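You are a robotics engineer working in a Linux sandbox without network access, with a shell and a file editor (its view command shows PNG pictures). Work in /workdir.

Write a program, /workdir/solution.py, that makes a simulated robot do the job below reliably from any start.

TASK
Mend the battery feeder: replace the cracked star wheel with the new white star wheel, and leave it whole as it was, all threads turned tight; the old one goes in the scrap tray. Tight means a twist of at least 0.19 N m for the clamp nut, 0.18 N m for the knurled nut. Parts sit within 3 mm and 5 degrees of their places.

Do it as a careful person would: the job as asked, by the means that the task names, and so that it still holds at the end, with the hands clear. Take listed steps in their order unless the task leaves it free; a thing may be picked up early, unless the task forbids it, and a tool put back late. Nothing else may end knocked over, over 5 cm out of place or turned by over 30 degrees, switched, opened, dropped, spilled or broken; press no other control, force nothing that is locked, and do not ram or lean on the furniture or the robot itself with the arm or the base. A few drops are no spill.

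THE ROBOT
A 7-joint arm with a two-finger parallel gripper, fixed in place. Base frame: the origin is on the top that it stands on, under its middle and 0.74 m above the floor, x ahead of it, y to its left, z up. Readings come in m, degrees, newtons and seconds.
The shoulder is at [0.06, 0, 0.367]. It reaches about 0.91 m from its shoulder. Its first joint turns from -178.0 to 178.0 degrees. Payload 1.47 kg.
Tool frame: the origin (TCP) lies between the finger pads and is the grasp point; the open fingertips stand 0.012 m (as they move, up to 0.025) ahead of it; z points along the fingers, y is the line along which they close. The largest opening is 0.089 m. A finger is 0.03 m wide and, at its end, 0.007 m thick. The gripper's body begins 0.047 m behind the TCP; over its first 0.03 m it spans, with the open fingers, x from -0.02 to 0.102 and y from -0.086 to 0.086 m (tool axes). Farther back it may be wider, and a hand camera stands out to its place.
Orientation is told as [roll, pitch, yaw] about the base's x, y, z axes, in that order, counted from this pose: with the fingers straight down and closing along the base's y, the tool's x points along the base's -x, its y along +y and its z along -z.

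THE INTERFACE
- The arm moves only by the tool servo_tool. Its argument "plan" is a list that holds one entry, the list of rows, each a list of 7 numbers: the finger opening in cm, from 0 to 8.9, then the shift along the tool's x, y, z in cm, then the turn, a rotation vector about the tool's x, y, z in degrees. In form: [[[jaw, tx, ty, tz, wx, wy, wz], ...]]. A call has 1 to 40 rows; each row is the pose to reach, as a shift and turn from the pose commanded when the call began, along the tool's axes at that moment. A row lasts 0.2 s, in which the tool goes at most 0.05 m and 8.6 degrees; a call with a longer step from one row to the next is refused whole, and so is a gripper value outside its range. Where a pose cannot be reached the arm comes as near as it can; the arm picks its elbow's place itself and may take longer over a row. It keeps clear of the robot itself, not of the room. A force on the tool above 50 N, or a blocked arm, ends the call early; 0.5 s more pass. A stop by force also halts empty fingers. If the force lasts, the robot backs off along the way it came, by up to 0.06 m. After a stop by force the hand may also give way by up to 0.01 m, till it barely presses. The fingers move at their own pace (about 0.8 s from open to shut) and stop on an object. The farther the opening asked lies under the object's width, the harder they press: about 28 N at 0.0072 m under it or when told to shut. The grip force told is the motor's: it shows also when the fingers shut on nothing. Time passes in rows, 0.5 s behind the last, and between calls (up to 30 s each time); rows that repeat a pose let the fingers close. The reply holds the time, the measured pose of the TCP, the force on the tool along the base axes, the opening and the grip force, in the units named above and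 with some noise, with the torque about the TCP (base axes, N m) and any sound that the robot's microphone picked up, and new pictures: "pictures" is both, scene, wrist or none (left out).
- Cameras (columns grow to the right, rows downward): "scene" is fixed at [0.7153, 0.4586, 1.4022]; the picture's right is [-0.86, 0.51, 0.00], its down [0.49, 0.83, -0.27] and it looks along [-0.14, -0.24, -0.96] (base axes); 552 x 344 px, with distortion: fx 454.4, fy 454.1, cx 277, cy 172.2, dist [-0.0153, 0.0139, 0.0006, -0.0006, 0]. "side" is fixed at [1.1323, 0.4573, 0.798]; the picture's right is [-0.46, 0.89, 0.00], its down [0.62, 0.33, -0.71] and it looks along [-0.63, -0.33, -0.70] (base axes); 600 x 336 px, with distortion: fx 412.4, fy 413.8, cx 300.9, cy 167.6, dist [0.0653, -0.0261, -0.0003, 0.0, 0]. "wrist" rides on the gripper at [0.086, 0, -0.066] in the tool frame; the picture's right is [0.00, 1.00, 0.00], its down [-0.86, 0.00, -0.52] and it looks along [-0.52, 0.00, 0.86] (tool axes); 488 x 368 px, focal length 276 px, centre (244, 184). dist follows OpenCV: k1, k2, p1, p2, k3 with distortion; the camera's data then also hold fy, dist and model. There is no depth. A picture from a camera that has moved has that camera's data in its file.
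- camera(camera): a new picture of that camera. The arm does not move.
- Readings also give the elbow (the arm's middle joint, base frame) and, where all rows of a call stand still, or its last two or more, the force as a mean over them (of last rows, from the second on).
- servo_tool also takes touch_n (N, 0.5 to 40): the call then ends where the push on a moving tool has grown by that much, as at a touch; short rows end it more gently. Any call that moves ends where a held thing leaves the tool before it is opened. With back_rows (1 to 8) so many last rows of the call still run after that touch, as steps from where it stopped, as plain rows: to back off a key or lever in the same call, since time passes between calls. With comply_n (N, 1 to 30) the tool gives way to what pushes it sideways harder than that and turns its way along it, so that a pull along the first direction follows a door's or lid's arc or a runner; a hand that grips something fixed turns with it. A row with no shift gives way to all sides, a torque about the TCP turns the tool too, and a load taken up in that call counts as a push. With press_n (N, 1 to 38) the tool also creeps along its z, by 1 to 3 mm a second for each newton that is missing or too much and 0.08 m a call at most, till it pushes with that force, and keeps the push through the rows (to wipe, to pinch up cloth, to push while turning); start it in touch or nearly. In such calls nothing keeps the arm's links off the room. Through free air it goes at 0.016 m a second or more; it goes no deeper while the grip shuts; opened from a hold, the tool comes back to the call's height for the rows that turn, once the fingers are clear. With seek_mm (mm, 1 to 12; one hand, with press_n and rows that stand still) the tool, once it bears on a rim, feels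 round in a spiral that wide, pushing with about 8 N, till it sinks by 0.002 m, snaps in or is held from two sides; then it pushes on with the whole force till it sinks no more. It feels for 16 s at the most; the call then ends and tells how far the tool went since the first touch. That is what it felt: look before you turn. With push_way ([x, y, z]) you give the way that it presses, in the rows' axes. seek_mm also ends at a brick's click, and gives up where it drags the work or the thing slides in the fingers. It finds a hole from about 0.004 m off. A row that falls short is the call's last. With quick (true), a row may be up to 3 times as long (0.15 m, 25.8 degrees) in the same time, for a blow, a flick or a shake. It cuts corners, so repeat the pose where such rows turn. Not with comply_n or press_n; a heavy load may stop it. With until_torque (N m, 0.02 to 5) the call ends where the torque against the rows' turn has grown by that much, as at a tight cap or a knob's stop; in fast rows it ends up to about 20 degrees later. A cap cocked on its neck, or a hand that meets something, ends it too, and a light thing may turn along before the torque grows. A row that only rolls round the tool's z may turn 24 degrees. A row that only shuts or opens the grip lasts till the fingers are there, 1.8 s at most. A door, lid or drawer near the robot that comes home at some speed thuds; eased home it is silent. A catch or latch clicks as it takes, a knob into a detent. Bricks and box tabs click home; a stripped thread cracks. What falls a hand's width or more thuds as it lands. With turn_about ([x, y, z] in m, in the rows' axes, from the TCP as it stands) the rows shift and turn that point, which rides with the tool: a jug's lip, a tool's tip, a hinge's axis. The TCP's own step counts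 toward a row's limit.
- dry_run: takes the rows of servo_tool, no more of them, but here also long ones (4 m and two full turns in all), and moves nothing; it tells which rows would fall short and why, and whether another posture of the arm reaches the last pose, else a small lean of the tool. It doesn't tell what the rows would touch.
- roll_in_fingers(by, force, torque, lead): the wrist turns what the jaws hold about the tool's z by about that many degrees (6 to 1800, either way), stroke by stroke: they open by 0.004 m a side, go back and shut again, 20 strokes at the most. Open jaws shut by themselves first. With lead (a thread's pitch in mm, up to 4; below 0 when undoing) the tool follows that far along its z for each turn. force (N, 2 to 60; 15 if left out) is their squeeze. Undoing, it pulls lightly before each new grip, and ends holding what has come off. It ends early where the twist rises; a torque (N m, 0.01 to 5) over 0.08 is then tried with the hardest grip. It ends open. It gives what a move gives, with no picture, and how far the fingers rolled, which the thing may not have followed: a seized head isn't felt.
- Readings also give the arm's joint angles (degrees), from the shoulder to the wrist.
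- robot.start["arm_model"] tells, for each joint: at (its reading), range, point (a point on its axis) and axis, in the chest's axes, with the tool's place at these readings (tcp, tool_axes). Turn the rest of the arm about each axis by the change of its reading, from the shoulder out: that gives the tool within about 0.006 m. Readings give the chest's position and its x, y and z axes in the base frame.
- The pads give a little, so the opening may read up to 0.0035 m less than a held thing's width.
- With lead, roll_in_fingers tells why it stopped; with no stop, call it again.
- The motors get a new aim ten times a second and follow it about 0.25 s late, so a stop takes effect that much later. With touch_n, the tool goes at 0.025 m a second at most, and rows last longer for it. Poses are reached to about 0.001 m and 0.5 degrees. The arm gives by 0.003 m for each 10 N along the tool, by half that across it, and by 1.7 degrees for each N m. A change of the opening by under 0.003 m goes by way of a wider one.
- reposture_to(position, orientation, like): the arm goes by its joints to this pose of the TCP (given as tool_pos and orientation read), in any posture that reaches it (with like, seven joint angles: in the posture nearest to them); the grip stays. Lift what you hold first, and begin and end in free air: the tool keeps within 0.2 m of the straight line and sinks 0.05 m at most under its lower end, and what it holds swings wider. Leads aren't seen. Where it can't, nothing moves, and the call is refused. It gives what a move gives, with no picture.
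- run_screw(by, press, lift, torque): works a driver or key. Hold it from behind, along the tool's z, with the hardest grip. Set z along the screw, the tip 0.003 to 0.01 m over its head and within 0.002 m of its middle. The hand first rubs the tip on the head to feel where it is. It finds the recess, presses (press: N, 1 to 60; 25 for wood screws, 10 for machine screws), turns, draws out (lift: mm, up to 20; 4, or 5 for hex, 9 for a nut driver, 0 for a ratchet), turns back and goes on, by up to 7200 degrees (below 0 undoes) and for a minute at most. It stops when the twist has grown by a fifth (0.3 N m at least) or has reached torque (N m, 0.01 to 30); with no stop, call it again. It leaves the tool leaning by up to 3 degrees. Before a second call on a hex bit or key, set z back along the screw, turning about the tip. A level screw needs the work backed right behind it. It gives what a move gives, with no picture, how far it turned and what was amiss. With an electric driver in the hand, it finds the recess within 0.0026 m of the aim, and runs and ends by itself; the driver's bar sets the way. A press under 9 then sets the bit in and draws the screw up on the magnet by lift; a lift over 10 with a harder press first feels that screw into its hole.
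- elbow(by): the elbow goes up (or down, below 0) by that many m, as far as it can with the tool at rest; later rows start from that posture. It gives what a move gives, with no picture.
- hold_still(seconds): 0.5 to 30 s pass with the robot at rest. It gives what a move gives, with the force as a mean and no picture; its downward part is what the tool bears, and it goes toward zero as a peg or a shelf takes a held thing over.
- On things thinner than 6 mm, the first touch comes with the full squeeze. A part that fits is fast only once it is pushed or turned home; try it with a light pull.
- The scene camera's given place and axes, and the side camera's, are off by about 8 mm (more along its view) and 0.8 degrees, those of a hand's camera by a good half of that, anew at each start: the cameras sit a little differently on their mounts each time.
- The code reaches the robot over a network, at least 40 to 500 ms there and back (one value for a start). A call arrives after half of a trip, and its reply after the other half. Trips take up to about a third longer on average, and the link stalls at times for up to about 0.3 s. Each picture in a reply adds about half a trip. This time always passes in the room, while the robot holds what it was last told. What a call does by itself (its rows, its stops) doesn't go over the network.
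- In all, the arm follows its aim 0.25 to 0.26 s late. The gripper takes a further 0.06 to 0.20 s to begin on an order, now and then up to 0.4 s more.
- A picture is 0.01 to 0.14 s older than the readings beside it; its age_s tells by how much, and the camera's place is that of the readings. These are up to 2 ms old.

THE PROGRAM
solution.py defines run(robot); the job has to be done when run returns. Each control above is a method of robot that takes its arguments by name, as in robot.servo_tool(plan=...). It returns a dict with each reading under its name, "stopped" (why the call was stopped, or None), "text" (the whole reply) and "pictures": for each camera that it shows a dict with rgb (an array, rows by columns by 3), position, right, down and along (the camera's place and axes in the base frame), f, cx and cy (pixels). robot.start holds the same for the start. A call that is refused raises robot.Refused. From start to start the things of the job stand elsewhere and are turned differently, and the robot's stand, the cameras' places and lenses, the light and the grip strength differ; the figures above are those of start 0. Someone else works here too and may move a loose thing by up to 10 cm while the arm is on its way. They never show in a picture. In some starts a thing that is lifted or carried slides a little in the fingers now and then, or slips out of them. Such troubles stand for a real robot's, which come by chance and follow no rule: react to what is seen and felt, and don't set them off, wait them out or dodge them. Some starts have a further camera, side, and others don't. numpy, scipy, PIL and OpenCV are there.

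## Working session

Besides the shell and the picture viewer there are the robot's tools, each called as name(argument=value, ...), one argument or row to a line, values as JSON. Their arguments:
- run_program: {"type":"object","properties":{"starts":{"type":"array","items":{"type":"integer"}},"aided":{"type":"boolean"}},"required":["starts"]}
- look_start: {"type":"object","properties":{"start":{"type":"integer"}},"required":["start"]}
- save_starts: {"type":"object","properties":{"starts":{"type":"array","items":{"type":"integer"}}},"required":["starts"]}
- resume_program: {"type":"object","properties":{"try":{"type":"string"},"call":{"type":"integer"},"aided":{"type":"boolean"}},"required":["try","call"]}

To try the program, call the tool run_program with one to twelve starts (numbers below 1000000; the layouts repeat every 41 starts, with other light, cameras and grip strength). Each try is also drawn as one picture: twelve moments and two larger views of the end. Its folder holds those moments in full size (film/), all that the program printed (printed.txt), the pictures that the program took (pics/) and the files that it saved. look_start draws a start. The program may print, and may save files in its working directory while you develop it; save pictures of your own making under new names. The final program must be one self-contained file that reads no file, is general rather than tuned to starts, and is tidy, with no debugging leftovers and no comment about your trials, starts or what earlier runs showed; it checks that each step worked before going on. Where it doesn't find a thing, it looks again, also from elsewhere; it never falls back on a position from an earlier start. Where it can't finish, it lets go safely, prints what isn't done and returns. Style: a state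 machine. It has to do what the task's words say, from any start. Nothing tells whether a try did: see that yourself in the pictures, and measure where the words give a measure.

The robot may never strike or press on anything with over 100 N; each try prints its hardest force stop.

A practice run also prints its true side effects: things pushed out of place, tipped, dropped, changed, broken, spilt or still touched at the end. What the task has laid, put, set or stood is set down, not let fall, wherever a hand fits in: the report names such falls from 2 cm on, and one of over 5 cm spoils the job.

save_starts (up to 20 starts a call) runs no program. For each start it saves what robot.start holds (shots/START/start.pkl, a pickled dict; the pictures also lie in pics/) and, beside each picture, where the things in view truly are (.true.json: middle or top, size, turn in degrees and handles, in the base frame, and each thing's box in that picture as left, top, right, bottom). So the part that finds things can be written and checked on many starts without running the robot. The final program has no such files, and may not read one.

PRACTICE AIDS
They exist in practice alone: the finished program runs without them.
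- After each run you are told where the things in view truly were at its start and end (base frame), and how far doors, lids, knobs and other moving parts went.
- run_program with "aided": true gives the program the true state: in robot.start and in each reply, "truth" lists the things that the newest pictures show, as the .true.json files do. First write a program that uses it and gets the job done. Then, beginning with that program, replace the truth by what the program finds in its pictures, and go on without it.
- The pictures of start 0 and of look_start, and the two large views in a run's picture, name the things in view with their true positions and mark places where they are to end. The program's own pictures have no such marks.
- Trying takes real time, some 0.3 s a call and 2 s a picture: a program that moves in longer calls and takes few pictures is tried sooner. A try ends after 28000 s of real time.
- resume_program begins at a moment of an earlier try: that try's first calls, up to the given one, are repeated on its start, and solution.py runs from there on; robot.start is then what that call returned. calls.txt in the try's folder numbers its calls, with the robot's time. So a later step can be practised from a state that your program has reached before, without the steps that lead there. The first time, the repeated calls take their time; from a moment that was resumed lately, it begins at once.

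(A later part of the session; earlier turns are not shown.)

```bash
cd /workdir; cat dev/src/e_bench.py
```

```text
# ---------------------------------------------------------------- the workbench

import os
def SIDE(part, y):
    v = os.environ.get('V', 'B'); fw = np.maximum(0, 0.08 - y); bk = np.maximum(0, y)
    if v == 'O': return 0 * y
    if part.shape is WHEEL_SHAPE: return 0 * y if v == 'A' else bk
    if part is BAR: return {'A': 0 * y, 'C': bk}.get(v, fw)
    if part is DISC and v in 'DE': return 0 * y
    return fw * {'D': 0.6}.get(v, 1.0)


class Bench:
    """The table's surface, the feeder's pose and the place of every thing that is not held.

    Maps lie in the feeder's frame, turned so that +y is the back, where the leaflet leans.
    """
    CELL = 3 * MM
    HALF = 200
    LEAFLET_SLOPE, LEAFLET_TOP = 2.0, 0.275
    BACK, WALL = 0.3, 0.42    # no part goes behind the first line, and no part of the hand behind the second
    OVERHANG = 0.025    # a wheel may come this much nearer to the table's edge than to a thing

    def __init__(self, feeder, views):
        self.feeder = feeder
        self.local = level_grid((0, 0), self.HALF * self.CELL, self.CELL)
        beyond = (np.abs(self.local) - (0.125, 0.075)).max(2)
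        beside = (beyond > 0.015) & (beyond < 0.06)
        self.table, self.seen = np.zeros((2, *beyond.shape), bool)
        tints = []
        for view in views:
            colours, shown = view.flatten(self.to_base(self.local), 0.0)
            tinted = tint(cv2.GaussianBlur(colours, (0, 0), 0.9))
            tints.append(np.median(tinted[beside & shown], 0))
            self.table |= shown & (np.abs(tinted - tints[-1]) < (0.45, 0.05, 0.07)).all(2)
            self.seen |= shown
        self.table_tint = np.median(tints, 0)
        self.table = self.opened(self.table, 3)
        if np.percentile(self.local[self.table][:, 1], (2, 98)).sum() < 0:
            self.feeder = feeder @ upright(0, 0, 0, 180)
            self.table, self.seen = np.flip([self.table, self.seen], (1, 2)).copy()
        self.places = {part: self.feeder @ part.seat for part in TAKE_OFF}
        self.fitted = set(TAKE_OFF)
        self.spots = {}
        self.snags = []    # poses of the tool that the arm has failed to reach
        self.fixtures = np.zeros(self.table.shape, np.float32)

    def map_fixtures(self):
        """Take what stands unexplained behind the feeder for the leaflet, and add stand and wall."""
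        known = self.relief(self.things()) > 0
        self.table |= self.grown(known, 0.009) > 0
        behind = self.opened(self.seen & ~self.table & (self.local[..., 1] > 0.1), 11)
        _, labels, stats, _ = cv2.connectedComponentsWithStats(behind.astype(np.uint8))
        behind &= stats[labels, cv2.CC_STAT_AREA] * self.CELL ** 2 > 0.025
        depth = np.zeros(self.table.shape, np.float32)
        for row in range(1, len(depth)):
            depth[row] = (depth[row - 1] + self.CELL) * behind[row]
        leaflet = cv2.dilate(depth, np.ones((1, 15), np.uint8)) * self.LEAFLET_SLOPE
        self.fixtures = np.maximum(np.minimum(leaflet, self.LEAFLET_TOP), self.relief([(STAND, np.eye(4))]))
        self.fixtures[self.local[..., 1] > self.WALL] = 1.0
        self.table &= self.local[..., 1] < self.BACK

    @staticmethod
    def opened(image, cells):
        """The map without what is narrower than so many cells."""
        square = np.ones((cells, cells), np.uint8)
        return cv2.morphologyEx(image.astype(np.float32), cv2.MORPH_OPEN, square).astype(image.dtype)

    def grown(self, image, by):
        return widened(image.astype(np.float32), round(by / self.CELL))

    def to_base(self, places):
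        return places @ self.feeder[:2, :2].T + self.feeder[:2, 3]

    def cells(self, points):
        """Column and row of points of the base frame."""
        local = (points[..., :2] - self.feeder[:2, 3]) @ self.feeder[:2, :2]
        return np.clip(np.round(local / self.CELL).astype(np.int32) + self.HALF, 0, 2 * self.HALF)

    def read(self, image, points):
        cells = self.cells(points)
        return image[cells[..., 1], cells[..., 0]]

    def things(self, without=None):
        """Shape and pose of the feeder's frame and of every thing at rest."""
        return [(FRAME, self.feeder)] + [(thing.shape, place) for thing, place in self.places.items()
                                         if thing is not without]

    def screens(self, without):
        """Shape and pose of all that may hide a thing."""
        return self.things(without) + [([PLATE], np.eye(4))]

    def barred(self):
        """The heights of the fixtures that no part can lie under."""
        return self.fixtures * ~PLATE.covers(self.to_base(self.local), 5 * MM)

    def relief(self, things):
        heights = np.zeros(self.table.shape, np.float32)
        rims = [apply(place, solid.corners) for shape, place in things for solid in shape if not solid.hole]
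        for rim in sorted(rims, key=lambda points: points[:, 2].max()):
            cv2.fillPoly(heights, [cv2.convexHull(self.cells(rim))], float(rim[:, 2].max()))
        return heights

    def heights(self, without=None):
        return np.maximum(self.fixtures, self.relief(self.things(without)))

    def on_stud(self, part, place):
        return gap(place, self.feeder @ part.seat) < 8 * MM and place[2, 3] > part.seat[2, 3] - 5 * MM

    def at_seat(self, part, place):
        seat = self.feeder @ part.seat
        return gap(place, seat) < 2.2 * MM and -3.5 * MM < place[2, 3] - seat[2, 3] < 2.5 * MM and lean_of(place) < 4

    def turned_round(self, part, place):
        """Whether the bar would lie, or the blue wheel sit on its seat, another way round than it did."""
        turn = abs(yaw_of(inverse(self.feeder) @ place))
        return part is BAR and turn > 95 or part is BLUE and self.at_seat(part, place) and turn > 45

    def in_tray(self, place):
        return np.abs(apply(inverse(self.places[TRAY]), place[:3, 3])).max() < 0.05 and place[2, 3] < 0.02

    @staticmethod
    def on_table(place):
        return abs(place[2, 3]) < 3 * MM and lean_of(place) < 4

    def can_wait(self, part):
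        """Whether the part is a nut that lies on the table, where it is in no other part's way."""
        return part.pitch and apply(self.places[part], part.hull)[:, 2].min() < 4 * MM

    def may_rest(self, part, place):
        """Whether the part, at this place, would neither float nor sink into the table, a fixture or its twin."""
        if any(np.linalg.norm(apply(there, part.middle) - apply(place, part.middle)) < 0.012
               for other, there in self.places.items() if other is not part and other.shape is part.shape):
            return False
        body = apply(place, np.vstack([part.hull * (share, share, 1) for share in (1, 0.6, 0.3)]))
        floats = (body[:, 2] - self.read(self.grown(self.heights(part), 0.006), body)).min()
        sinks = (self.read(self.barred(), body) - body[:, 2]).max()
        return floats < 6 * MM and sinks < 0.02

    def screened(self, part, point, eye):
        """The share of a part with its middle at this point that other things hide from the eye."""
        rim = point + np.c_[ring(0.8 * part.radius, count=8), np.zeros(8)]
        return np.any([hidden(rim, eye, shape, place, 2 * MM) for shape, place in self.screens(part)], 0).mean()

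    # ------------------------------------------------------------ seeing

    def coloured(self, thing, colours):
        seen = tint(colours) - self.table_tint
        return ((seen > thing.colour[:, 0]) & (seen < thing.colour[:, 1])).all(-1)

    def stands_out(self, thing, colours):
        """Which colours are the thing's, and not those of the table or of a shadow on it."""
        light, red, blue = np.moveaxis(tint(colours) - self.table_tint, -1, 0)
        return self.coloured(thing, colours) & ((np.abs(blue - red) > 0.055) | (light < -0.85))

    def has_colour(self, view, thing, solid, place):
        pixels = view.project(apply(place, np.c_[0.75 * solid.points, np.full(len(solid.points), solid.top)]))
        shown = view.shows(pixels)
        return shown.mean() > 0.3 and self.coloured(thing, view.sample(pixels[shown])).mean() > 0.5

    def spot(self, view, thing, centre, radius, z=0.0):
        """The pose of a thing that stands upright at this height near the centre, or None."""
        shape, others, reaches = thing.shape, self.screens(thing), REACHES
        if thing is TRAY:
            shape, reaches = TRAY_BLOCK, (24, 16, 8) + REACHES
            view = view.flooded(self.coloured(TRAY, view.smooth))
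        taken = [place for other, place in self.places.items()
                 if TRAY not in (thing, other) and other is not thing and abs(place[2, 3] - z) < 5 * MM]

        def measure(start):
            return fit([view], shape, lambda v: start @ upright(v[0], v[1], 0, v[2]), (0.003, 0.003, 6),
                       others, reaches)

        best, least = None, 0.5
        for start in scan(view, shape[0], z, centre, radius, thing.yaws(), 6,
                          lambda colours: self.coloured(thing, colours)):
            if least > 0.75 or any(gap(start, place) < 0.012 for place in taken):
                continue
            if self.has_colour(view, thing, shape[0], start):
                best, least = max((best, least), measure(start), key=SUPPORT)
        if best is None:
            return None
        if thing is BAR:
            return max((measure(best @ upright(x * MM, 0)) for x in range(-15, 16, 3)), key=SUPPORT)[0]
        if shape is WHEEL_SHAPE:
            return max((best, best @ upright(0, 0, 0, 45)),
                       key=lambda place: Trace(view, WHEEL_SHAPE[2:], place, (), 2).support(place))
        return best

    def suspects(self, view, part, centre):
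        """Places where the view shows the part's colour, or a nut's brass, and no known thing explains it."""
        floor = self.opened(self.relief(self.things(part)), 7)
        points = np.dstack([self.to_base(self.local), floor + part.middle[2]])
        near = np.linalg.norm(points[..., :2] - centre, axis=2) < 0.26
        table = near & ~self.opened(~self.table, 49) & (self.barred() == 0)
        found = []
        for thing, size in [(part, part.radius)] + [(DISC, 7 * MM)] * bool(part.pitch):
            mask = self.stands_out(thing, view.smooth) * view.clear
            covers = [view.silhouette(apply(place, solid.corners))
                      for shape, place in self.screens(part) for solid in shape]
            for cover in [cover for cover in covers if (mask & cover).sum() > 0.4 * (view.clear & cover).sum()]:
                mask[widened(cover, 4) > 0] = 0
            share = (view.sample(view.project(points), mask) * table).astype(np.float32)
            share = cv2.GaussianBlur(share, (0, 0), size / 2 / self.CELL)
            found += [(points[peak], share[peak] - 2 * np.linalg.norm(points[peak][:2] - centre))
                      for peak in islice(peaks_of(share, 0.2, int(2 * part.radius / self.CELL)), 2)]
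        return [point for point, _ in sorted(found, key=SUPPORT, reverse=True)]

    def locate(self, views, part, centre):
        """The pose of a part that lies anyhow near the centre, or None."""
        flat = level_grid(centre, 2 * part.radius, part.radius / 12)
        levels = centre[2] + np.arange(-1, 1, 0.07) * max(0.025, 0.7 * part.radius)
        places = np.vstack([np.dstack([flat, np.full(flat.shape[:2], z)]) for z in levels if z > 0])
        floor = np.where(self.grown(self.barred(), 0.012) > 0, np.inf, self.opened(self.relief(self.things(part)), 7))
        free = places[..., 2] > self.read(floor, places)
        classes = partial(self.stands_out, part), partial(self.coloured, DISC)
        guesses = []
        for attitude, *scores in zip(part.attitudes(),
                                     *(likeness(view, part, centre, places, classes) for view in views)):
            score = np.mean(scores, 0) * free
            guesses.append((shifted(attitude, places.reshape(-1, 3)[score.argmax()]), score.max()))
        best, least, others = None, 1.05, self.screens(part)
        for guess, score in sorted(guesses, key=SUPPORT)[-8:]:
            middle = guess @ pose(part.middle)
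            place, _ = fit(views, part.shape, lambda v: middle @ pose(v[:3], v[3:]) @ pose(-part.middle),
                           [0.1 * part.radius] * 3 + [4] * 3, others, REACHES if part.small else (12, 8, 6) + REACHES)
            support = np.mean([Trace(view, part.shape, place, others, 1.5).support(place) for view in views])
            if min(score, support) > 0.35 and score + support > least and self.may_rest(part, place):
                best, least = place, score + support
        return best

    def seated(self, view, part):
        """The part's pose if the view shows it on its seat, else None."""
        seat, others = self.feeder @ part.seat, self.things(part)
        starts = [seat @ upright(0, 0, 0, yaw) for yaw in (part.yaws()[::2] if part.pitch else [0])]
        place, support = max((fit([view], part.shape, lambda v: start @ upright(*v),
                                  (0.4 * MM, 0.4 * MM, 2 * MM, 4), others) for start in starts),
                             key=SUPPORT)
        return place if support > 0.45 and self.at_seat(part, place) else None

    def slid(self, view, place):
        """How far along its length the bar is off this place; an end that shows or is missing tells."""
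        along, shifts = np.arange(-220, 221, 2) * MM, np.arange(-110, 111, 2) * MM
        pixels = view.project(apply(place, [(x, 0.012, BAR_SHAPE[0].top) for x in along]))
        inside = np.abs(along - shifts[:, None]) < BAR_SHAPE[0].outline.max()
        wrong = ((inside != self.coloured(BAR, view.sample(pixels))) & view.shows(pixels)).sum(1)
        return shifts[np.argmin(wrong + 3 * (np.abs(shifts) > MM))]

    def held(self, view, part, in_hand):
        """The part's pose in the tool's frame as the view shows it, or None."""
        pad = fingertip(part.span) - 5 * MM
        if part is BAR:
            in_hand = in_hand @ upright(self.slid(view, view.tool @ in_hand), 0)

        def measure(guess, spread):
            def place_of(v):
                return view.tool @ pose(v[:3] + (0, 0, pad), (v[3], v[4], 0)) @ pose((0, 0, -pad)) \
                    @ guess @ upright(0, 0, 0, v[5])
            place, support = fit([view], part.shape, place_of, spread)
            return inverse(view.tool) @ place, support

        loose = (3 * MM, 0.7 * MM, 3 * MM, 0.7, 6, 6)
        spins = part.yaws()[::2] if part.pitch else [0]
        best, support = max((measure(in_hand @ upright(0, 0, 0, spin), loose) for spin in spins), key=SUPPORT)
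        steady, firm = measure(in_hand @ upright(0, 0, 0, yaw_of(inverse(in_hand) @ best)),
                               (1.5 * MM, 0.5 * MM, 0.2 * MM, 0.2, 0.3, 3))
        if firm > max(0.5, support - 0.04):
            return steady
        if support < 0.65:
            for x, z, tilt in product((0, -5 * MM, 5 * MM), (0, 4 * MM, 8 * MM), (0, -12, 12, -24, 24, -36, 36)):
                guess = pose((x, 0, z + pad), (0, tilt, 0)) @ pose((0, 0, -pad)) @ in_hand
                best, support = max((best, support), measure(guess, loose), key=SUPPORT)
                if support > 0.75:
                    break
        return best if support > 0.55 else None

    def note(self, thing, place):
        """Record a thing's place, with the turn nearest to the one that it had."""
        if thing in self.places and thing.period:
            turn = yaw_of(self.places[thing]) - yaw_of(place)
            place = place @ upright(0, 0, 0, thing.period * round(turn / thing.period))
        self.places[thing] = place

    def feeder_in(self, view, held=()):
        """The feeder's pose as this view shows it, which takes out the arm's own error there."""
        others = self.things()[1:] + list(held)
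        return fit([view], FRAME, lambda v: self.feeder @ upright(v[0], v[1], 0, v[2]),
                   (0.15 * MM, 0.15 * MM, 0.05), others, (2, 1.5))[0]

    # ------------------------------------------------------------ planning

    def effort(self, tool, width, maps):
        """How awkward a pose of the tool is; infinite if it cannot be taken."""
        def clearances(points):
            return np.array([np.min(points[:, 2] - self.read(heights, points)) for heights in maps])

        close, wide = clearances(apply(tool, hand_points(width)))
        if close < -1 * MM:
            return np.inf
        joints = posture(tool)
        bend, twist, wrist = joints[3], abs(joints[4]), abs(joints[6])
        if not 36 < bend < 174 or twist > 80 or joints[5] < -88 or wrist > 169:
            return np.inf
        if clearances(apply(arm_frames(joints)[0], FOREARM)).min() < 5 * MM:
            return np.inf
        strain = max(0.0, 60 - bend) / 15 + max(0.0, bend - 167) / 5 + (twist / 50) ** 2 + (wrist / 160) ** 4
        strain += max(0.0, twist - 60) / 5 + max(0.0, wrist - 160) / 2
        strain += max(0.0, 22 - abs(joints[0] - azimuth(POLE))) / 3
        snags = sum(gap(tool, snag) < 0.02 and np.linalg.norm(turn_of(inverse(snag) @ tool)) < 25
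                    for snag in self.snags)
        return strain + 2.0 * (wide < -1 * MM) + 6.0 * snags

    def maps(self, without=None):
        """Height maps with a narrow and with a wide berth."""
        heights = self.heights(without)
        return self.grown(heights, 0.003), self.grown(heights, 0.009)

    def ceiling(self, points):
        """The heights that points have to keep in passing; the arm itself goes round its stand's pole."""
        return np.clip(self.read(self.grown(self.heights(), 0.018), points), 0.04, self.LEAFLET_TOP) + 0.018

    def block(self, place, radius):
        """Keep clear of a place where something unknown was felt."""
        self.table &= np.linalg.norm(self.to_base(self.local) - place[:2, 3], axis=2) > min(radius, 0.07)

    def access(self, part, spot, maps):
        """The share of the hand's turns in which it can hold the part on this spot with ease."""
        return np.mean([self.effort(spot @ part.grip(yaw, part.tilts[0]), part.opening, maps) < 3
                        for yaw in range(0, 360, 180 if part is BAR else 45)])

    def has_spot(self, part):
        """Whether a place is reserved for the part and nothing has come to stand on it or too near."""
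        if part not in self.spots or not self.access(part, self.spots[part], self.maps(part)):
            return False
        return not self.read(self.relief(self.things(part)), apply(self.spots[part], part.hull)).any()

    def room(self, heights, overhang=0.0):
        """How far each place is from all that stands on the table, and from the table's edge."""
        free, firm = (cv2.distanceTransform(mask.astype(np.uint8), cv2.DIST_L2, 5) * self.CELL
                      for mask in (heights == 0, self.table))
        return np.minimum(free, firm + overhang)

    def booked(self, part):
        """The height map as it will be with the other parts on their spots."""
        spots = [(BAR_BERTH if other is BAR else other.shape, spot)
                 for other, spot in self.spots.items() if other is not part]
        return np.maximum(self.heights(part), self.relief(spots))

    def clearings(self, part):
        """Free places for a small part with the most room for a tilted hand."""
        places = self.to_base(self.local)
        stretch = np.abs(np.linalg.norm(places - SHOULDER[:2], axis=2) - 0.52)
        room = self.room(self.heights(part)) * (self.room(self.booked(part)) > part.radius + 0.02) * (stretch < 0.19)
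        return [places[peak] for peak in islice(peaks_of(room, 0.03, 20), 10)]

    def choose_spot(self, part):
        """Reserve a free place on the table, near the part's seat, where the hand has room."""
        self.spots.pop(part, None)
        heights = self.booked(part)
        room = self.room(heights, self.OVERHANG * (part.shape is WHEEL_SHAPE))
        places = self.to_base(self.local[::3, ::3].reshape(-1, 2))
        stretch = np.abs(np.linalg.norm(places - SHOULDER[:2], axis=1) - 0.475)
        way = np.linalg.norm(places - (self.feeder @ part.seat)[:2, 3], axis=1)
        way += SIDE(part, self.local[::3, ::3, 1].ravel())
        options = []
        for yaw in yaw_of(self.feeder) + (np.arange(0, 180, 30) if part is BAR else np.zeros(1)):
            if part is BAR:
                spine = np.outer(np.linspace(-0.1, 0.1, 9), upright(0, 0, 0, yaw)[:2, 0])
                spare = self.read(room, places[:, None] + spine).min(1) - 0.024
            else:
                spare = self.read(room, places) - part.radius
            cost = way + 6 * np.maximum(0, 0.035 - spare) + 3 * np.maximum(0, stretch - 0.2)
            options += [(cost[k], *places[k], yaw) for k in np.flatnonzero((spare > 0.012) & (stretch < 0.26))]
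        maps = self.grown(heights, 0.009), self.grown(heights, 0.021)
        best, least = None, np.inf
        for cost, x, y, yaw in sorted(options):
            if cost >= least:
                break
            spot = upright(x, y, 0, yaw)
            share = self.access(part, spot, maps)
            cost += 0.4 * max(0.0, 0.375 - share)
            if share and cost < least:
                best, least = spot, cost
        if best is None:
            raise Trouble(f"there is no room to put the {part.name} down")
        self.spots[part] = best
```

```bash
cd /workdir; sed -n 1,440p dev/src/f_job.py
```

```text
# ---------------------------------------------------------------- the job

class State(Enum):
    SURVEY = auto()
    CHOOSE = auto()
    SEARCH = auto()
    UNSCREW = auto()
    PICK_UP = auto()
    RETRIEVE = auto()
    DRAG = auto()
    PUT_DOWN = auto()
    LAY_DOWN = auto()
    FIT = auto()
    START_THREAD = auto()
    RUN_DOWN = auto()
    TIGHTEN = auto()
    INSPECT = auto()
    RECOVER = auto()
    GIVE_UP = auto()
    DONE = auto()


class Job:
    """One method for each state; each returns the next state or raises Trouble."""
    STROKE = 150        # the last joint swings this far either way while turning a nut
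    TIGHT = (0.29, 0.26, 0.23)    # N m, aimed at grip by grip; all have a margin over what is asked
    TILTS = range(-30, 46, 15)    # of the tool, for turning a toppled part
    MOST_ATTEMPTS = 16    # grips and troubles with any one part
    FETCHING = (State.SEARCH, State.RETRIEVE, State.DRAG)

    def __init__(self, robot):
        self.robot, self.arm = robot, Arm(robot)
        self.bench = None
        self.part = self.target = self.in_hand = None
        self.stud = None
        self.lost, self.put_off = set(), set()
        self.scrapped = False
        self.attempts = Counter()

    def run(self):
        state = State.SURVEY
        while state is not State.DONE:
            try:
                state = getattr(self, state.name.lower())()
            except (Trouble, self.robot.Refused) as trouble:
                self.note_trouble(trouble)
                if state in self.FETCHING and self.in_hand is None and self.part in TAKE_OFF[:-1]:
                    self.put_off.add(self.part)
                state = State.RECOVER
            if self.attempts[self.part] > self.MOST_ATTEMPTS and state is not State.DONE:
                state = State.GIVE_UP

    def note_trouble(self, trouble):
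        print(f"Trouble: {trouble}.")
        self.attempts[self.part] += 1

    # ------------------------------------------------------------ moving

    def check(self):
        """Make sure that the last move ran to its end and that a held part is still there."""
        if self.in_hand is not None and not self.holding():
            raise Trouble(f"the {self.part.name} has left the fingers")
        if self.arm.stopped:
            raise Trouble(f"the arm was stopped: {self.arm.stopped}")

    def holding(self):
        return abs(self.arm.width - self.part.span) < 5 * MM and self.arm.reading["finger_force"] > 5

    @contextmanager
    def heading_for(self, goal):
        """If the way to this pose fails, see to it that later plans avoid the pose."""
        try:
            yield
        except (Trouble, self.robot.Refused):
            if self.bench and (self.in_hand is None or self.holding()):
                self.bench.snags.append(goal)
            raise

    def go(self, goal, step=0.04):
        for _ in range(2):
            self.arm.move(goal, step)
            self.check()
            if np.linalg.norm(self.arm.tool[:3, 3] - goal[:3, 3]) < 5 * MM:
                return
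        raise Trouble("the arm falls short")

    def rise(self, by, step=0.04):
        self.go(shifted(self.arm.tool, by * UP), step)

    def ease(self, by):
        """Shift the tool slowly, and stop if it catches on something."""
        self.arm.move(shifted(self.arm.tool, by), 0.005, touch_n=14)
        self.check()

    def load(self):
        """Points on the underside of the held part, in the tool's frame."""
        if self.in_hand is None:
            return np.zeros((0, 3))
        return apply(self.in_hand, self.part.hull)

    def shortfall(self, path, points):
        """How much higher each pose of a path must be for the arm and for points on the tool to clear all."""
        riders = np.array([np.vstack([apply(forearm, FOREARM), apply(tool, points)]) for forearm, tool in path])
        ceiling = self.bench.ceiling(riders) if self.bench else Bench.LEAFLET_TOP + 0.02
        return np.max(ceiling - riders[..., 2], 1)

    def swing_over(self, goal, points):
        """Go up as far as need be, and by the joints to a pose above the goal."""
        arm, hover = self.arm, goal
        for _ in range(3):
            path = sweep(arm.joints, posture(hover))
            levels = np.linspace(path[0][1][2, 3], path[-1][1][2, 3], len(path))
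            height = np.max(levels + self.shortfall(path, points))
            hover = shifted(goal, max(0.0, height - goal[2, 3]) * UP)
            if arm.tool[2, 3] < height - 4 * MM:
                self.rise(height - arm.tool[2, 3])
        with self.heading_for(goal):
            arm.swing(hover)
            self.check()

    def glide_over(self, goal, points):
        """Go slowly to a pose above the goal, over one hump that is no higher or longer than need be."""
        arm, start = self.arm, posture(self.arm.tool)
        start[6] = arm.joints[6] + wrap(start[6] - arm.joints[6])
        path = sweep(start, posture(goal))
        tools = [arm.tool] + [tool for _, tool in path[1:-1]] + [goal]
        heights = np.array([tool[2, 3] for tool in tools])
        needed = maximum_filter1d(heights + self.shortfall(path, points), 3)
        needed[[0, -1]] = np.maximum(needed, heights)[[0, -1]]
        levels = np.minimum(np.maximum.accumulate(needed), np.maximum.accumulate(needed[::-1])[::-1])
        if heights[0] < levels[0] - 4 * MM:
            self.rise(levels[0] - heights[0])
        with self.heading_for(goal):
            arm.follow([shifted(tool, lift * UP) for tool, lift in zip(tools, levels - heights)])
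            self.check()

    def carry_over(self, goal, points):
        """Take the held part across low and slowly, so that it does not go far if it falls.

        Any large turn of the wrist is made at the lower end of the way.
        """
        arm, wrist = self.arm, posture(goal)[6]
        if goal[2, 3] < arm.tool[2, 3]:
            turn = np.clip(wrist, arm.joints[6] - 30, arm.joints[6] + 30) - wrist
            self.glide_over(goal @ upright(0, 0, 0, turn), points)
        else:
            if abs(wrist - arm.joints[6]) > 30:
                self.swing_over(arm.tool @ upright(0, 0, 0, wrist - posture(arm.tool)[6]), points)
            self.glide_over(goal, points)
        if gap(arm.tool, goal) > 5 * MM or np.abs(arm.joints - posture(goal))[[2, 6]].max() > 12:
            self.swing_over(goal, points)

    def travel(self, goal, opening=None):
        """Go up, across and down to a pose, clear of all that stands on the table."""
        arm = self.arm
        arm.raise_elbow()
        points = np.vstack([hand_points(max(arm.width, opening or 0)), self.load()])
        if self.in_hand is None:
            self.swing_over(goal, points)
        else:
            self.carry_over(goal, points)
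        if opening is not None:
            arm.jaw = opening
        if np.linalg.norm(arm.tool[:3, 3] - goal[:3, 3]) > 3 * MM:
            self.go(goal, 0.025)

    def settle(self, goal):
        """Take out what is left of the arm's error at this pose."""
        for _ in range(3):
            error = inverse(self.arm.tool) @ goal
            if np.linalg.norm(error[:3, 3]) < 0.45 * MM and np.linalg.norm(turn_of(error)) < 0.5:
                return
            self.arm.move(goal)
            self.check()

    def reach_down(self, goal):
        """Bring the open fingers down round a part, feeling for anything in the way."""
        with self.heading_for(goal):
            self.go(shifted(goal, 0.026 * UP), 0.02)
            self.arm.move(shifted(goal, 0.004 * UP), 0.005, touch_n=6)
            self.check()
        self.settle(goal)

    def foot(self):
        """The height of the held part's foot."""
        return (self.arm.tool @ self.in_hand)[2, 3]

    def feel_down(self, z, force):
        """Lower the held part till it touches something or its foot is at z."""
        self.arm.move(shifted(self.arm.tool, (z - self.foot()) * UP), 0.003, touch_n=force)
        if not self.holding():
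            self.check()

    def easiest(self, places, in_hand, maps, wrist=None):
        """Of these poses of the part, the one that suits the hand best, and its effort."""
        def effort(place):
            tool = place @ inverse(in_hand)
            turn = wrist_angle(tool) - (self.arm.joints[6] if wrist is None else wrist)
            cost = abs(turn) / (400 if wrist is None else 10) + 5.0 * self.bench.turned_round(self.part, place)
            return cost + self.bench.effort(tool, self.part.opening, maps)
        return min(((place, effort(place)) for place in places), key=lambda option: option[1])

    # ------------------------------------------------------------ gripping

    def take(self, place, tool):
        """Grip the part, which lies at this place, with the tool at that pose, and lift it clear."""
        part, arm, bench = self.part, self.arm, self.bench
        self.attempts[part] += 1
        self.reach_down(tool)
        arm.set_jaw(0.0)
        if not self.holding():
            raise Trouble(f"the fingers did not get the {part.name}")
        self.in_hand = inverse(arm.tool) @ place
        self.in_hand[1, 3] = 0.0
        del bench.places[part]
        bench.fitted.discard(part)
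        self.lift_clear()

    def lift_clear(self):
        """Ease the held part off its stud, or off its place and out from under the robot's mounting plate."""
        if self.bench.on_stud(self.part, self.arm.tool @ self.in_hand):
            self.ease(max(self.part.stud_top + 4 * MM - self.foot(), 5 * MM) * UP)
            return
        self.ease(0.025 * UP)
        corners = PLATE.outline
        offsets = apply(self.arm.tool, self.load())[:, :2] - corners.mean(0)
        beyond = np.abs(offsets) - np.ptp(corners, axis=0) / 2
        if beyond.max(1).min() < 3 * MM:
            axis = beyond.mean(0).argmax()
            self.ease(np.eye(3)[axis] * np.copysign(6 * MM - beyond[:, axis].min(), offsets[:, axis].mean()))

    def let_go(self):
        self.bench.places[self.part] = self.arm.tool @ self.in_hand
        self.in_hand = None
        self.arm.set_jaw(self.part.opening)

    def look_at_held(self):
        """Measure how the part lies in the fingers. Returns the view, or None if it cannot tell."""
        view = self.arm.look()
        self.check()
        seen = self.bench.held(view, self.part, self.in_hand)
        if seen is None:
            return None
        self.in_hand = seen
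        return view

    def destinations(self, kind):
        """The poses that the part may be given on its seat, in the tray or on the table."""
        part, bench = self.part, self.bench
        if kind == "seat":
            place, step = bench.feeder @ part.seat, 15 if part.pitch or not part.period else part.period
        elif kind == "tray":
            tray = bench.places[TRAY]
            reach = gap(tray, pose(SHOULDER))
            reach += np.clip(np.clip(reach, 0.235, 0.815) - reach, -0.01, 0.01)
            place, step = upright(*polar(reach, azimuth(tray[:3, 3])), TRAY_FLOOR), 15
        else:
            if not bench.has_spot(part):
                bench.choose_spot(part)
            place, step = bench.spots[part], 180 if part is BAR else 15
        return [place @ upright(0, 0, 0, yaw) for yaw in range(0, 360, step)]

    def plan_grip(self):
        """The grip that serves both where the part is and where it goes, or None."""
        part, bench = self.part, self.bench
        place, maps = bench.places[part], bench.maps(part)
        yaws = range(0, 360, 180 if part is BAR else 15)
        shifts = [(0, 0, 0)]
        if part not in bench.fitted and not bench.on_table(place):
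            shifts = [(x, 0, z) for x in ((0, 42, -42) if part is BAR else (0,)) for z in (0, 2, 4)]
        for shift, self.target in product(np.array(shifts) * MM, dict.fromkeys((self.target, "table"))):
            places = self.destinations(self.target)
            best, least, there = None, np.inf, {}
            for tilt, yaw in product(part.tilts, yaws):
                if abs(tilt) / 12 > least or tilt and part.pitch and self.target == "seat":
                    continue
                grip, kind = shifted(part.grip(yaw, tilt), shift), (tilt, yaw if len(places) <= 4 else 0)
                effort = self.easiest([place], inverse(grip), maps)[1] + abs(tilt) / 12
                if effort < least and kind not in there:
                    there[kind] = self.easiest(places, inverse(grip), maps)[1]
                if effort + there.get(kind, 0) < least:
                    best, least = grip, effort + there[kind]
            if best is not None:
                return best
        return None

    def layings(self):
        """The poses of the tool in which it can lay a small part down.

        Each comes with its effort, and with that of the grip that would go on turning the part there.
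        """
        part, maps, options = self.part, self.bench.maps(self.part), []
        for place, yaw in product(self.bench.clearings(part), range(0, 360, 30)):
            point = np.r_[place, part.radius + 4 * MM]
            again = self.bench.effort(part.pinch(point, yaw, self.TILTS[-1]), part.opening, maps)
            for tool in (part.pinch(point, yaw, tilt) for tilt in self.TILTS[:3]):
                options.append((tool, self.bench.effort(tool, part.opening, maps), min(again, 15)))
        return [option for option in options if np.isfinite(option[1])]

    def best_laying(self, layings, in_hand):
        """The one that leaves the part upright, else on its rim, else on its head; and its cost."""
        fingers = np.vstack(finger_sections(self.part.span, 1))
        best, least = None, np.inf
        for tool, cost, again in layings:
            place = tool @ in_hand
            lean = lean_of(place)
            if lean < 22:
                cost += lean / 4
            elif 75 < lean < 110 and place[:2, 2] @ tool[:2, 0] < 0:
                cost += 15 + again + abs(lean - 90) / 4
            elif lean > 165:
                cost += 50 + again + (180 - lean) / 4
            else:
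                continue
            if cost < least:
                fall = apply(place, self.part.hull)[:, 2].min() - apply(tool, fingers)[:, 2].min()
                best, least = min((best, least), (tool, cost + max(0.0, fall / MM)), key=SUPPORT)
        return best, least

    def plan_turn(self):
        """The grip on a toppled part with which it can be turned toward upright, or None."""
        part, bench = self.part, self.bench
        place, maps, layings = bench.places[part], bench.maps(part), self.layings()
        axis, core = place[:3, 2], apply(place, (0, 0, part.middle[2] + part.shape[0].foot / 3))
        best, least = None, np.inf
        for yaw, tilt, slide in product(range(0, 360, 15), self.TILTS, range(-12, 13, 4)):
            tool = part.pinch(core, bearing(axis) + yaw, tilt, slide * MM)
            if abs(tool[:3, 1] @ axis) > 0.2:
                continue
            effort = bench.effort(shifted(tool, -2.5 * MM * UP), part.opening, maps) + abs(slide) / 8
            if effort < least:
                effort += self.best_laying(layings, inverse(tool) @ place)[1]
            if effort < least:
                best, least = inverse(place) @ tool, effort
        return best

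    def plan_drag(self):
        """The tool's pose on top of a hemmed-in part, and the level shift that takes the part into the open."""
        part, bench = self.part, self.bench
        hull, maps, heights = apply(bench.places[part], part.hull), bench.maps(part), bench.heights(part)
        top = hull[hull[:, 2] > hull[:, 2].max() - 3 * MM].mean(0)
        room = bench.room(heights * (heights > hull[:, 2].min() + 4 * MM))
        best, most = None, -np.inf
        for heading, lean, yaw, ahead in product(range(0, 360, 15), (0, 25, 50), range(0, 360, 90), (0, 0.2)):
            way = apply(upright(0, 0, 0, heading), (0.03, 0, 0))
            tool = pressing(top + ahead * way, heading, lean, yaw)
            spare = [bench.read(room, hull + share * way) for share in (0.3, 0.6, 1)]
            gain = (np.min(spare, 1).sum() + np.mean(spare)) / (3 * MM) - lean / 20 - 20 * ahead
            if gain > most:
                gain -= max(bench.effort(shifted(tool, share * way), 0.0, maps) for share in (0, 0.5, 1))
            if gain > most:
                best, most = (tool, way), gain
        if best is None or part in bench.fitted:
            raise Trouble(f"the hand has no room to get at the {part.name}")
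        return best

    # ------------------------------------------------------------ looking

    def rough_feeder(self):
        """The feeder's rough pose, from any camera; the arm moves aside if it hides the bar."""
        pictures = self.robot.start["pictures"]
        names = sorted(pictures, key=lambda name: name == "wrist")
        for swing in (None, 0, 50, -50, 90, -90):
            if swing is not None:
                self.travel(hand_at(*polar(0.42, swing), 0.42, 120))
                pictures = {name: self.robot.camera(camera=name)["pictures"][name] for name in names}
            for name in names:
                feeder = yellow_bar(View(pictures[name]))
                if feeder is not None:
                    return feeder
        raise Trouble("the feeder is not to be seen")

    def circle(self, centre, z, aside):
        """Views of a place from four sides; aside sets the hand off so that it shifts as it turns."""
        arm, views = self.arm, []
        across = upright(0, 0, 0, azimuth(centre))[:2, 1]
        for wrist in sorted((-135, -45, 45, 135), reverse=arm.joints[6] > 0):
            x, y = centre - np.sign(wrist) * aside * across
            goal = hand_at(x, y, z, wrist)
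            if aside:
                self.travel(goal, WIDEST)
            elif views:
                arm.roll(wrist - wrist_angle(arm.tool))
                self.check()
            else:
                self.go(goal)
            views.append(arm.look())
        return views

    def vantages(self, centre, heights=(0.24, 0.33), level=0.0, part=None):
        """Poses from which the hand camera overlooks a place, or a part there, the handiest first."""
        maps, poses = self.bench.maps(), []
        for wrist, z in product((-150, -90, -30, 30, 90, 150), heights):
            place = centre + (0.45 * (z - level) - 0.05) * hand_at(*centre, z, wrist)[:2, 0] - SHOULDER[:2]
            reach = np.linalg.norm(place)
            tool = hand_at(*(SHOULDER[:2] + place * np.clip(reach, 0.3, 0.72 - 0.35 * z) / reach), z, wrist)
            sight = apply(inverse(tool), (*centre, level)) - CAMERA
            off = np.hypot(np.degrees(np.arctan2(-sight[0], sight[2])) - 25,
                           np.degrees(np.arctan2(sight[1], np.hypot(sight[0], sight[2]))))
            screened = self.bench.screened(part, np.r_[centre, level], apply(tool, CAMERA)) if part else 0
            fresh = all(wrist != other for _, other, _ in poses)
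            if fresh and screened < 0.7 and self.bench.effort(tool, WIDEST, maps) < 2:
                poses.append((off + 80 * screened + abs(wrist - wrist_angle(self.arm.tool)) / 15, wrist, tool))
        return [tool for _, _, tool in sorted(poses, key=lambda option: option[0])]

    def views_from(self, tools):
        for tool in tools:
            self.travel(tool, WIDEST)
            yield self.arm.look()

    def overviews(self, last):
        """Yield views of a place from three sides, then views of all the table, each with its centre."""
        areas = self.bench.to_base(np.array(list(product((0.25, 0, -0.25), (-0.08, 0.2)))))
        areas = sorted(areas, key=lambda centre: np.linalg.norm(centre - last))
        for centre, looks in [(last, 3)] + [(centre, 2) for centre in areas]:
            for view in self.views_from(self.vantages(centre)[:looks]):
                yield view, centre

    def find_tray(self):
        bench = self.bench
        for view, centre in self.overviews(bench.places.get(TRAY, bench.feeder)[:2, 3]):
            place = bench.spot(view, TRAY, centre, 0.25)
            if place is not None:
                bench.note(TRAY, place)
                return
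        raise Trouble("the scrap tray is not to be seen")

    def examine(self, part, point):
        """The part's pose if close views from three sides show it near this point, else None."""
        heights = point[2] + 0.7 * part.radius + np.array([0.09, 0.15, 0.21])
        views = list(self.views_from(self.vantages(point[:2], heights, point[2], part)[:3]))
        return self.bench.locate(views, part, point) if len(views) > 1 else None

    def leads(self, part):
        """Yield the points where a lost part may be, the likeliest first."""
        bench = self.bench
        last = bench.places.get(part, bench.feeder @ part.seat)
        middle, seat = apply(last, part.middle), bench.feeder @ part.seat
```

```bash
cd /workdir; sed -n 441,862p dev/src/f_job.py
```

```text
        bench.places[part] = upright(*middle[:2], 0, yaw_of(last))
        if gap(last, seat) < 0.02:
            yield apply(seat, part.middle)
        below = np.r_[middle[:2], bench.read(bench.heights(part), middle) + part.middle[2]]
        if middle[2] < 0.04:
            yield below
        for count, (view, centre) in enumerate(self.overviews(middle[:2]), 1):
            yield from bench.suspects(view, part, centre)
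            if count == 3:
                yield below

    def find(self, part):
        """Look closely wherever the part may be, and record how it lies."""
        bench, tried = self.bench, []
        for point in self.leads(part):
            if any(np.linalg.norm(point - other) < part.radius + 5 * MM for other in tried):
                continue
            tried.append(point)
            place = self.examine(part, point)
            if place is None:
                continue
            if bench.at_seat(part, place) and not part.pitch:
                bench.fitted.add(part)
                place = bench.feeder @ part.seat
            elif bench.on_table(place):
                place = upright(*place[:2, 3], 0, yaw_of(place))
            bench.note(part, place)
            if part is CRACKED:
                self.scrapped &= bench.in_tray(place)
            return
        self.attempts[part] += self.MOST_ATTEMPTS // 2
        raise Trouble(f"the {part.name} is not to be seen")

    # ------------------------------------------------------------ states

    def survey(self):
        """Find the feeder, calibrate the hand camera on it and map the table."""
        arm = self.arm
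        rough = self.rough_feeder()
        high = self.circle(rough[:2, 3], 0.33, 0.07)
        sightings = [trace for trace in (sight_feeder(view, rough, 0.06) for view in high) if trace]
        if len(sightings) < 2:
            raise Trouble("the hand camera does not make the feeder out")
        arm.mount, feeder, _ = calibrate(sightings, rough)
        self.go(hand_at(*feeder[:2, 3], 0.33, wrist_angle(arm.tool)))
        views = high + self.circle(feeder[:2, 3], 0.2, 0.0)
        for view in views:
            view.set_mount(arm.mount)
        sightings = [trace for trace in (sight_feeder(view, feeder, 0) for view in views) if trace]
        arm.mount, feeder, miss = calibrate(sightings, feeder)
        if len(sightings) < 6 or miss > 0.7:
            raise Trouble("the views of the feeder do not agree")
        for view in views:
            view.set_mount(arm.mount)
        bench = Bench(feeder, high)
        for thing in (TRAY, WHITE):
            seen = (bench.spot(view, thing, feeder[:2, 3], 0.45) for view in high)
            place = next((place for place in seen if place is not None), None)
            if place is None:
                self.lost.add(thing)
            else:
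                bench.note(thing, place)
        bench.map_fixtures()
        for part in SPOT_ORDER:
            bench.choose_spot(part)
        self.bench = bench
        return State.CHOOSE

    def choose(self):
        """Pick the next step from where the parts are.

        A part that has gone astray comes first; if that fails, it is put off till the feeder is stripped.
        A toppled nut waits for its turn, when the table is emptier.
        """
        bench = self.bench
        stripping = CRACKED in bench.fitted
        if not stripping:
            self.put_off.clear()
        if self.lost - self.put_off:
            return State.SEARCH
        loose = [part for part in [CRACKED] * (not self.scrapped) + PUT_ON if part not in bench.fitted | self.put_off]
        astray = [part for part in loose if not bench.on_table(bench.places[part])]
        queue = [part for part in astray if not bench.can_wait(part)]
        queue += [part for part in TAKE_OFF if part in bench.fitted] if stripping else loose
        if not queue:
            return State.INSPECT
        self.part = part = queue[0]
        if part is CRACKED:
            self.find_tray()
            self.target = "tray"
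        else:
            self.target = "table" if stripping or part in astray else "seat"
        if part.pitch and bench.on_stud(part, bench.places[part]):
            return State.UNSCREW
        return State.RETRIEVE if part in astray else State.PICK_UP

    def search(self):
        thing = next(iter(self.lost - self.put_off))
        if thing is TRAY:
            self.find_tray()
        else:
            self.part = thing
            self.find(thing)
        self.lost.remove(thing)
        return State.CHOOSE

    def unscrew(self):
        """Turn a nut off its stud, stroke by stroke, till a light pull lifts it."""
        part, arm, bench = self.part, self.arm, self.bench
        rise = max(0.0, bench.places[part][2, 3] - part.seat[2, 3])
        z = (part.seat @ part.grip(0))[2, 3] + rise
        self.travel(hand_at(*(bench.feeder @ part.seat)[:2, 3], z + 0.05, self.STROKE), part.opening)
        view = arm.look()
        if part in bench.fitted and bench.seated(view, part) is None:
            bench.fitted.remove(part)
            raise Trouble(f"the {part.name} does not show on its seat")
        place = shifted(bench.feeder_in(view) @ part.seat, rise * UP)
        self.reach_down(hand_at(*place[:2, 3], z, self.STROKE))
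        in_hand = inverse(arm.tool) @ place
        in_hand[:2, 3] = 0.0
        swing = 2 * self.STROKE
        lead = part.pitch * swing / 360
        for stroke in range(1, 15):
            arm.jaw = 0.0
            arm.roll(-swing, -lead, wait=1)
            bench.fitted.discard(part)
            self.check()
            if abs(arm.width - part.span) > 4 * MM:
                raise Trouble(f"the fingers did not get the {part.name}")
            if rise + stroke * MM > 4.5 * MM and not self.resists_pull():
                self.in_hand = in_hand
                del bench.places[part]
                self.rise(0.012, 0.006)
                return State.PUT_DOWN
            self.swing_open(self.STROKE, z + np.clip(7 * MM - rise, 0, 0.9 * lead * stroke))
        raise Trouble(f"the {part.name} does not come off")

    def swing_open(self, wrist, z):
        """Open the fingers round a nut and turn the last joint to this angle, ending at height z."""
        arm = self.arm
        arm.jaw = self.part.span + 10 * MM
        arm.roll(wrist - arm.joints[6], arm.tool[2, 3] - z, wait=1)
        self.check()

    def resists_pull(self, slack=0.0):
        """Pull lightly on the gripped nut; if its thread holds it, go back."""
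        arm, pull, z = self.arm, 4.4 * MM, self.arm.tool[2, 3]
        arm.send([(0, 0, -pull - slack, 0, 0, 0)] * 4)
        holds = arm.tool[2, 3] < z + 1.2 * MM or arm.reading.get("mean force", arm.reading["contact_force"])[2] < -3
        if holds:
            arm.send([(0, 0, pull, 0, 0, 0)])
        return holds

    def pick_up(self):
        """Look at the part from right above it, grip it and lift it clear."""
        part, arm, bench = self.part, self.arm, self.bench
        for _ in range(4):
            grip, before = self.plan_grip(), bench.places[part]
            if grip is None:
                return State.DRAG
            self.travel(shifted(before @ grip, 0.06 * UP), part.opening)
            view = arm.look()
            if part in bench.fitted:
                place = bench.seated(view, part)
            else:
                place = bench.spot(view, part, before[:2, 3], 0.13, before[2, 3])
            if place is None:
                bench.fitted.discard(part)
                raise Trouble(f"the {part.name} is not where it was")
            if part in bench.fitted:
                place = upright(*place[:2, 3], part.seat[2, 3], yaw_of(place))
            bench.note(part, place)
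            place = bench.places[part]
            if part.pitch or not part.period:
                grip = upright(0, 0, 0, yaw_of(before) - yaw_of(place)) @ grip
            if gap(place, before) < 8 * MM and abs(wrap(hand_yaw(place @ grip) - hand_yaw(arm.tool))) < 8:
                break
        else:
            raise Trouble(f"the {part.name} does not stay put")
        if part not in bench.fitted:
            bench.spots[part] = place
        self.take(place, place @ grip)
        return State.FIT if self.target == "seat" else State.PUT_DOWN

    def retrieve(self):
        """Pick up a part that has fallen on something or has toppled."""
        part, place = self.part, self.bench.places[self.part]
        toppled = part.small and lean_of(place) > 35
        grip = self.plan_turn() if toppled else self.plan_grip()
        if grip is None:
            return State.DRAG
        self.travel(shifted(place @ grip, 0.05 * UP), part.opening)
        self.take(place, place @ grip)
        return State.LAY_DOWN if toppled else State.PUT_DOWN

    def drag(self):
        """Draw a part that the fingers cannot get round into the open, under their shut tips."""
        arm = self.arm
        tool, way = self.plan_drag()
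        self.attempts[self.part] += 2
        self.travel(shifted(tool, 0.04 * UP), 0.0)
        arm.move(shifted(tool, -8 * MM * UP), 0.003, touch_n=2)
        arm.move(shifted(arm.tool, way), 0.003, press_n=4, push_way=(-arm.tool[2, :3]).tolist())
        self.lost.add(self.part)
        self.rise(0.04, 0.01)
        return State.SEARCH

    def lay_down(self):
        """Lay down a small part that is held aslant, as near to upright as the hand can tilt."""
        tool, _ = self.best_laying(self.layings(), self.in_hand)
        if tool is None:
            raise Trouble(f"the hand has no room to lay the {self.part.name} down")
        self.travel(shifted(tool, 0.025 * UP))
        self.feel_down(self.foot() - 0.045, 3.5)
        self.let_go()
        self.lost.add(self.part)
        self.rise(0.04, 0.008)
        return State.SEARCH

    def put_down(self):
        """Set the held part down, in the tray or at its spot on the table."""
        part, arm, bench = self.part, self.arm, self.bench
        place, effort = self.easiest(self.destinations(self.target), self.in_hand, bench.maps())
        if not np.isfinite(effort):
            if part.small and lean_of(self.in_hand) < 160:
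                return State.LAY_DOWN
            self.target = "table"
            bench.choose_spot(part)
            raise Trouble(f"the hand has no room to set the {part.name} down")
        self.travel(shifted(place @ inverse(self.in_hand), 0.045 * UP))
        yaw = hand_yaw(arm.tool)
        measured = self.look_at_held() is not None
        place = place @ upright(0, 0, 0, yaw - hand_yaw(place @ inverse(self.in_hand)))
        self.go(shifted(place @ inverse(self.in_hand), 0.038 * UP))
        self.feel_down(place[2, 3] - 6 * MM, 3.5)
        if not measured:
            self.feel_down(place[2, 3] - 6 * MM, 7)
        elif self.foot() > place[2, 3] + 5 * MM:
            self.rise(0.03, 0.01)
            bench.block(place, part.radius)
            self.target = "table"
            bench.choose_spot(part)
            raise Trouble(f"something is in the way of the {part.name}")
        self.let_go()
        bench.spots.pop(part, None)
        bench.places[part] = upright(*bench.places[part][:2, 3], place[2, 3], yaw_of(bench.places[part]))
        self.scrapped |= self.target == "tray"
        self.rise(0.06, 0.02)
        seen = bench.spot(arm.look(), part, place[:2, 3], 0.03, place[2, 3])
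        if seen is None:
            raise Trouble(f"the {part.name} is not where it was set down")
        bench.note(part, seen)
        return State.CHOOSE

    def fit(self):
        """Line the held part up over its stud and lower it."""
        part, arm, bench = self.part, self.arm, self.bench
        places = self.destinations("seat")
        seat, _ = self.easiest(places, self.in_hand, bench.maps(), -self.STROKE if part.pitch else None)
        lift = (part.stud_top - seat[2, 3]) * UP
        self.travel(shifted(seat @ inverse(self.in_hand), lift + 0.012 * UP))
        view = self.look_at_held()
        if view is None or not self.fit_to_use():
            self.target = "table"
            return State.PUT_DOWN
        seat = bench.feeder_in(view, [(part.shape, view.tool @ self.in_hand)]) @ inverse(bench.feeder) @ seat
        if part.pitch or not part.period:
            seat = seat @ upright(0, 0, 0, hand_yaw(arm.tool) - hand_yaw(seat @ inverse(self.in_hand)))
        home = seat @ inverse(self.in_hand)
        self.go(shifted(home, lift + 7 * MM * UP), 0.004)
        self.settle(shifted(home, lift + 3 * MM * UP))
        self.stud = seat[:2, 3]
        if part.pitch:
            self.feel_down(seat[2, 3], 4)
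            return State.START_THREAD
        self.feel_down(seat[2, 3] - 4 * MM, 9)
        seeks = 0
        while not self.is_down(seat):
            if seeks == 2:
                raise Trouble(f"the {part.name} does not go on")
            seeks += 1
            arm.rest(3, press_n=8, seek_mm=3, push_way=(-arm.tool[2, :3]).tolist())
            self.feel_down(seat[2, 3] - 4 * MM, 9)
        self.let_go()
        return self.confirm_seated()

    def is_down(self, seat):
        """Whether the held part has come down to its seat; it may have slid or tipped in the fingers."""
        level = seat[2, 3] + 1.5 * MM
        if self.part is BAR or self.foot() > level:
            if self.look_at_held() is None or lean_of(self.arm.tool @ self.in_hand) > 4:
                raise Trouble(f"the {self.part.name} has caught on something")
        return self.foot() < level

    def fit_to_use(self):
        """Whether the held part lies well enough in the fingers to be fitted as it is."""
        lean, off = 180 - lean_of(self.in_hand), np.linalg.norm(self.in_hand[:2, 3])
        if self.part.pitch:
            return lean < 2.5 and off < 2.5 * MM
        return self.part is not BAR or off < 0.015

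    def confirm_seated(self):
        part, bench = self.part, self.bench
        bench.places[part] = bench.feeder @ part.seat
        self.rise(0.06, 0.02)
        place = bench.seated(self.arm.look(), part)
        if place is None:
            place = self.examine(part, apply(bench.places[part], part.middle))
        if place is None or not bench.at_seat(part, place):
            raise Trouble(f"the {part.name} does not show on its seat")
        bench.fitted.add(part)
        bench.spots.pop(part, None)
        return State.CHOOSE

    def start_thread(self):
        """Give the nut its first turn under a light push, and try the thread by a pull."""
        part, arm = self.part, self.arm
        swing, press = 2 * self.STROKE, 2 * MM
        arm.send([(0, 0, press, 0, 0, 0)])
        arm.roll(swing, part.pitch * swing / 360, rate=8.2, until_torque=0.12,
                 turn_about=self.in_hand[:3, 3].tolist())
        self.check()
        if not self.resists_pull(press):
            raise Trouble(f"the {part.name} has not caught its thread")
        self.let_go()
        self.settle(hand(*self.stud, arm.tool[2, 3], hand_yaw(arm.tool)))
        return State.RUN_DOWN

    def run_down(self):
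        """Turn the nut on, stroke by stroke, till the twist rises."""
        part, arm = self.part, self.arm
        swing = 2 * self.STROKE
        lead = part.pitch * swing / 360
        z, lowest = arm.tool[2, 3], (part.seat @ part.grip(0))[2, 3]
        for _ in range(12):
            self.swing_open(-self.STROKE, max(z, lowest))
            arm.jaw = 0.0
            arm.roll(swing, lead, wait=1, until_torque=0.1)
            if abs(arm.width - part.span) > 4 * MM:
                raise Trouble(f"the fingers did not get the {part.name}")
            if arm.stopped:
                return State.TIGHTEN
            z -= 0.9 * lead
        raise Trouble(f"the {part.name} does not come down to its seat")

    def tighten(self):
        """Turn on in small steps till the twist is high enough at two of them running."""
        part, arm = self.part, self.arm
        for enough in self.TIGHT:
            self.swing_open(-30, (part.seat @ part.grip(0))[2, 3] + 0.5 * MM)
            idle = arm.twist
            arm.set_jaw(0.0)
            idle = (idle + arm.twist) / 3
            twists = [0.0]
            while arm.joints[6] < 60:
                arm.roll(6 if twists[-1] < 0.07 else 3)
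                self.check()
                twists.append(arm.twist - idle)
                if np.mean(twists[-2:]) > enough or twists[-1] > enough + 0.12:
                    print(f"The {part.name} is tightened to {np.mean(twists[-2:]):.2f} N m.")
                    arm.set_jaw(part.opening)
                    return self.confirm_seated()
            if np.mean(twists[-5:]) < 0.06 and max(twists) < 0.15:
                self.note_trouble(f"the {part.name} is not down yet")
                return State.RUN_DOWN
        raise Trouble(f"the {part.name} does not come tight")

    def inspect(self):
        """Make sure that the cracked wheel is still in the tray, and leave the hand clear."""
        bench = self.bench
        self.part = CRACKED
        self.find_tray()
        if bench.spot(self.arm.look(), CRACKED, bench.places[TRAY][:2, 3], 0.04, TRAY_FLOOR) is None:
            self.find(CRACKED)
        if not self.scrapped:
            raise Trouble("the cracked star wheel is not in the tray")
        self.rise(max(0.0, 0.3 - self.arm.tool[2, 3]))
        print("The feeder is mended and the cracked star wheel is in the scrap tray.")
        return State.DONE

    def recover(self):
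        """Get the hand clear and go on from what it holds."""
        arm, part, bench = self.arm, self.part, self.bench
        if bench is None:
            return State.SURVEY
        if self.in_hand is not None and self.holding():
            with suppress(Trouble):
                self.lift_clear()
                self.target = "table"
                return State.PUT_DOWN
        if self.in_hand is not None:
            self.let_go()
        elif part is not None:
            arm.set_jaw(part.opening)
        if part is not None and part not in bench.fitted:
            self.lost.add(part)
        if arm.tool[2, 3] < 0.22:
            self.rise(0.05, 0.01)
        return State.CHOOSE

    def give_up(self):
        """Set down whatever is held, clear the hand and tell what is left to do."""
        arm, bench = self.arm, self.bench
        if self.in_hand is not None and self.holding():
            self.target = "table"
            with suppress(Trouble, self.robot.Refused):
                self.put_down()
        with suppress(Trouble, self.robot.Refused):
            if self.in_hand is not None:
                if self.holding():
                    self.feel_down(-6 * MM, 4)
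                self.let_go()
            self.ease(0.06 * UP)
            self.rise(max(0.0, 0.25 - arm.tool[2, 3]))
        left = [] if self.scrapped else ["the cracked star wheel is not in the scrap tray"]
        left += [f"the {part.name} is not in place" for part in PUT_ON if bench and part not in bench.fitted]
        print(f"Not done: {'; '.join(left) or 'the last check'}.")
        return State.DONE


def run(robot):
    Job(robot).run()
```

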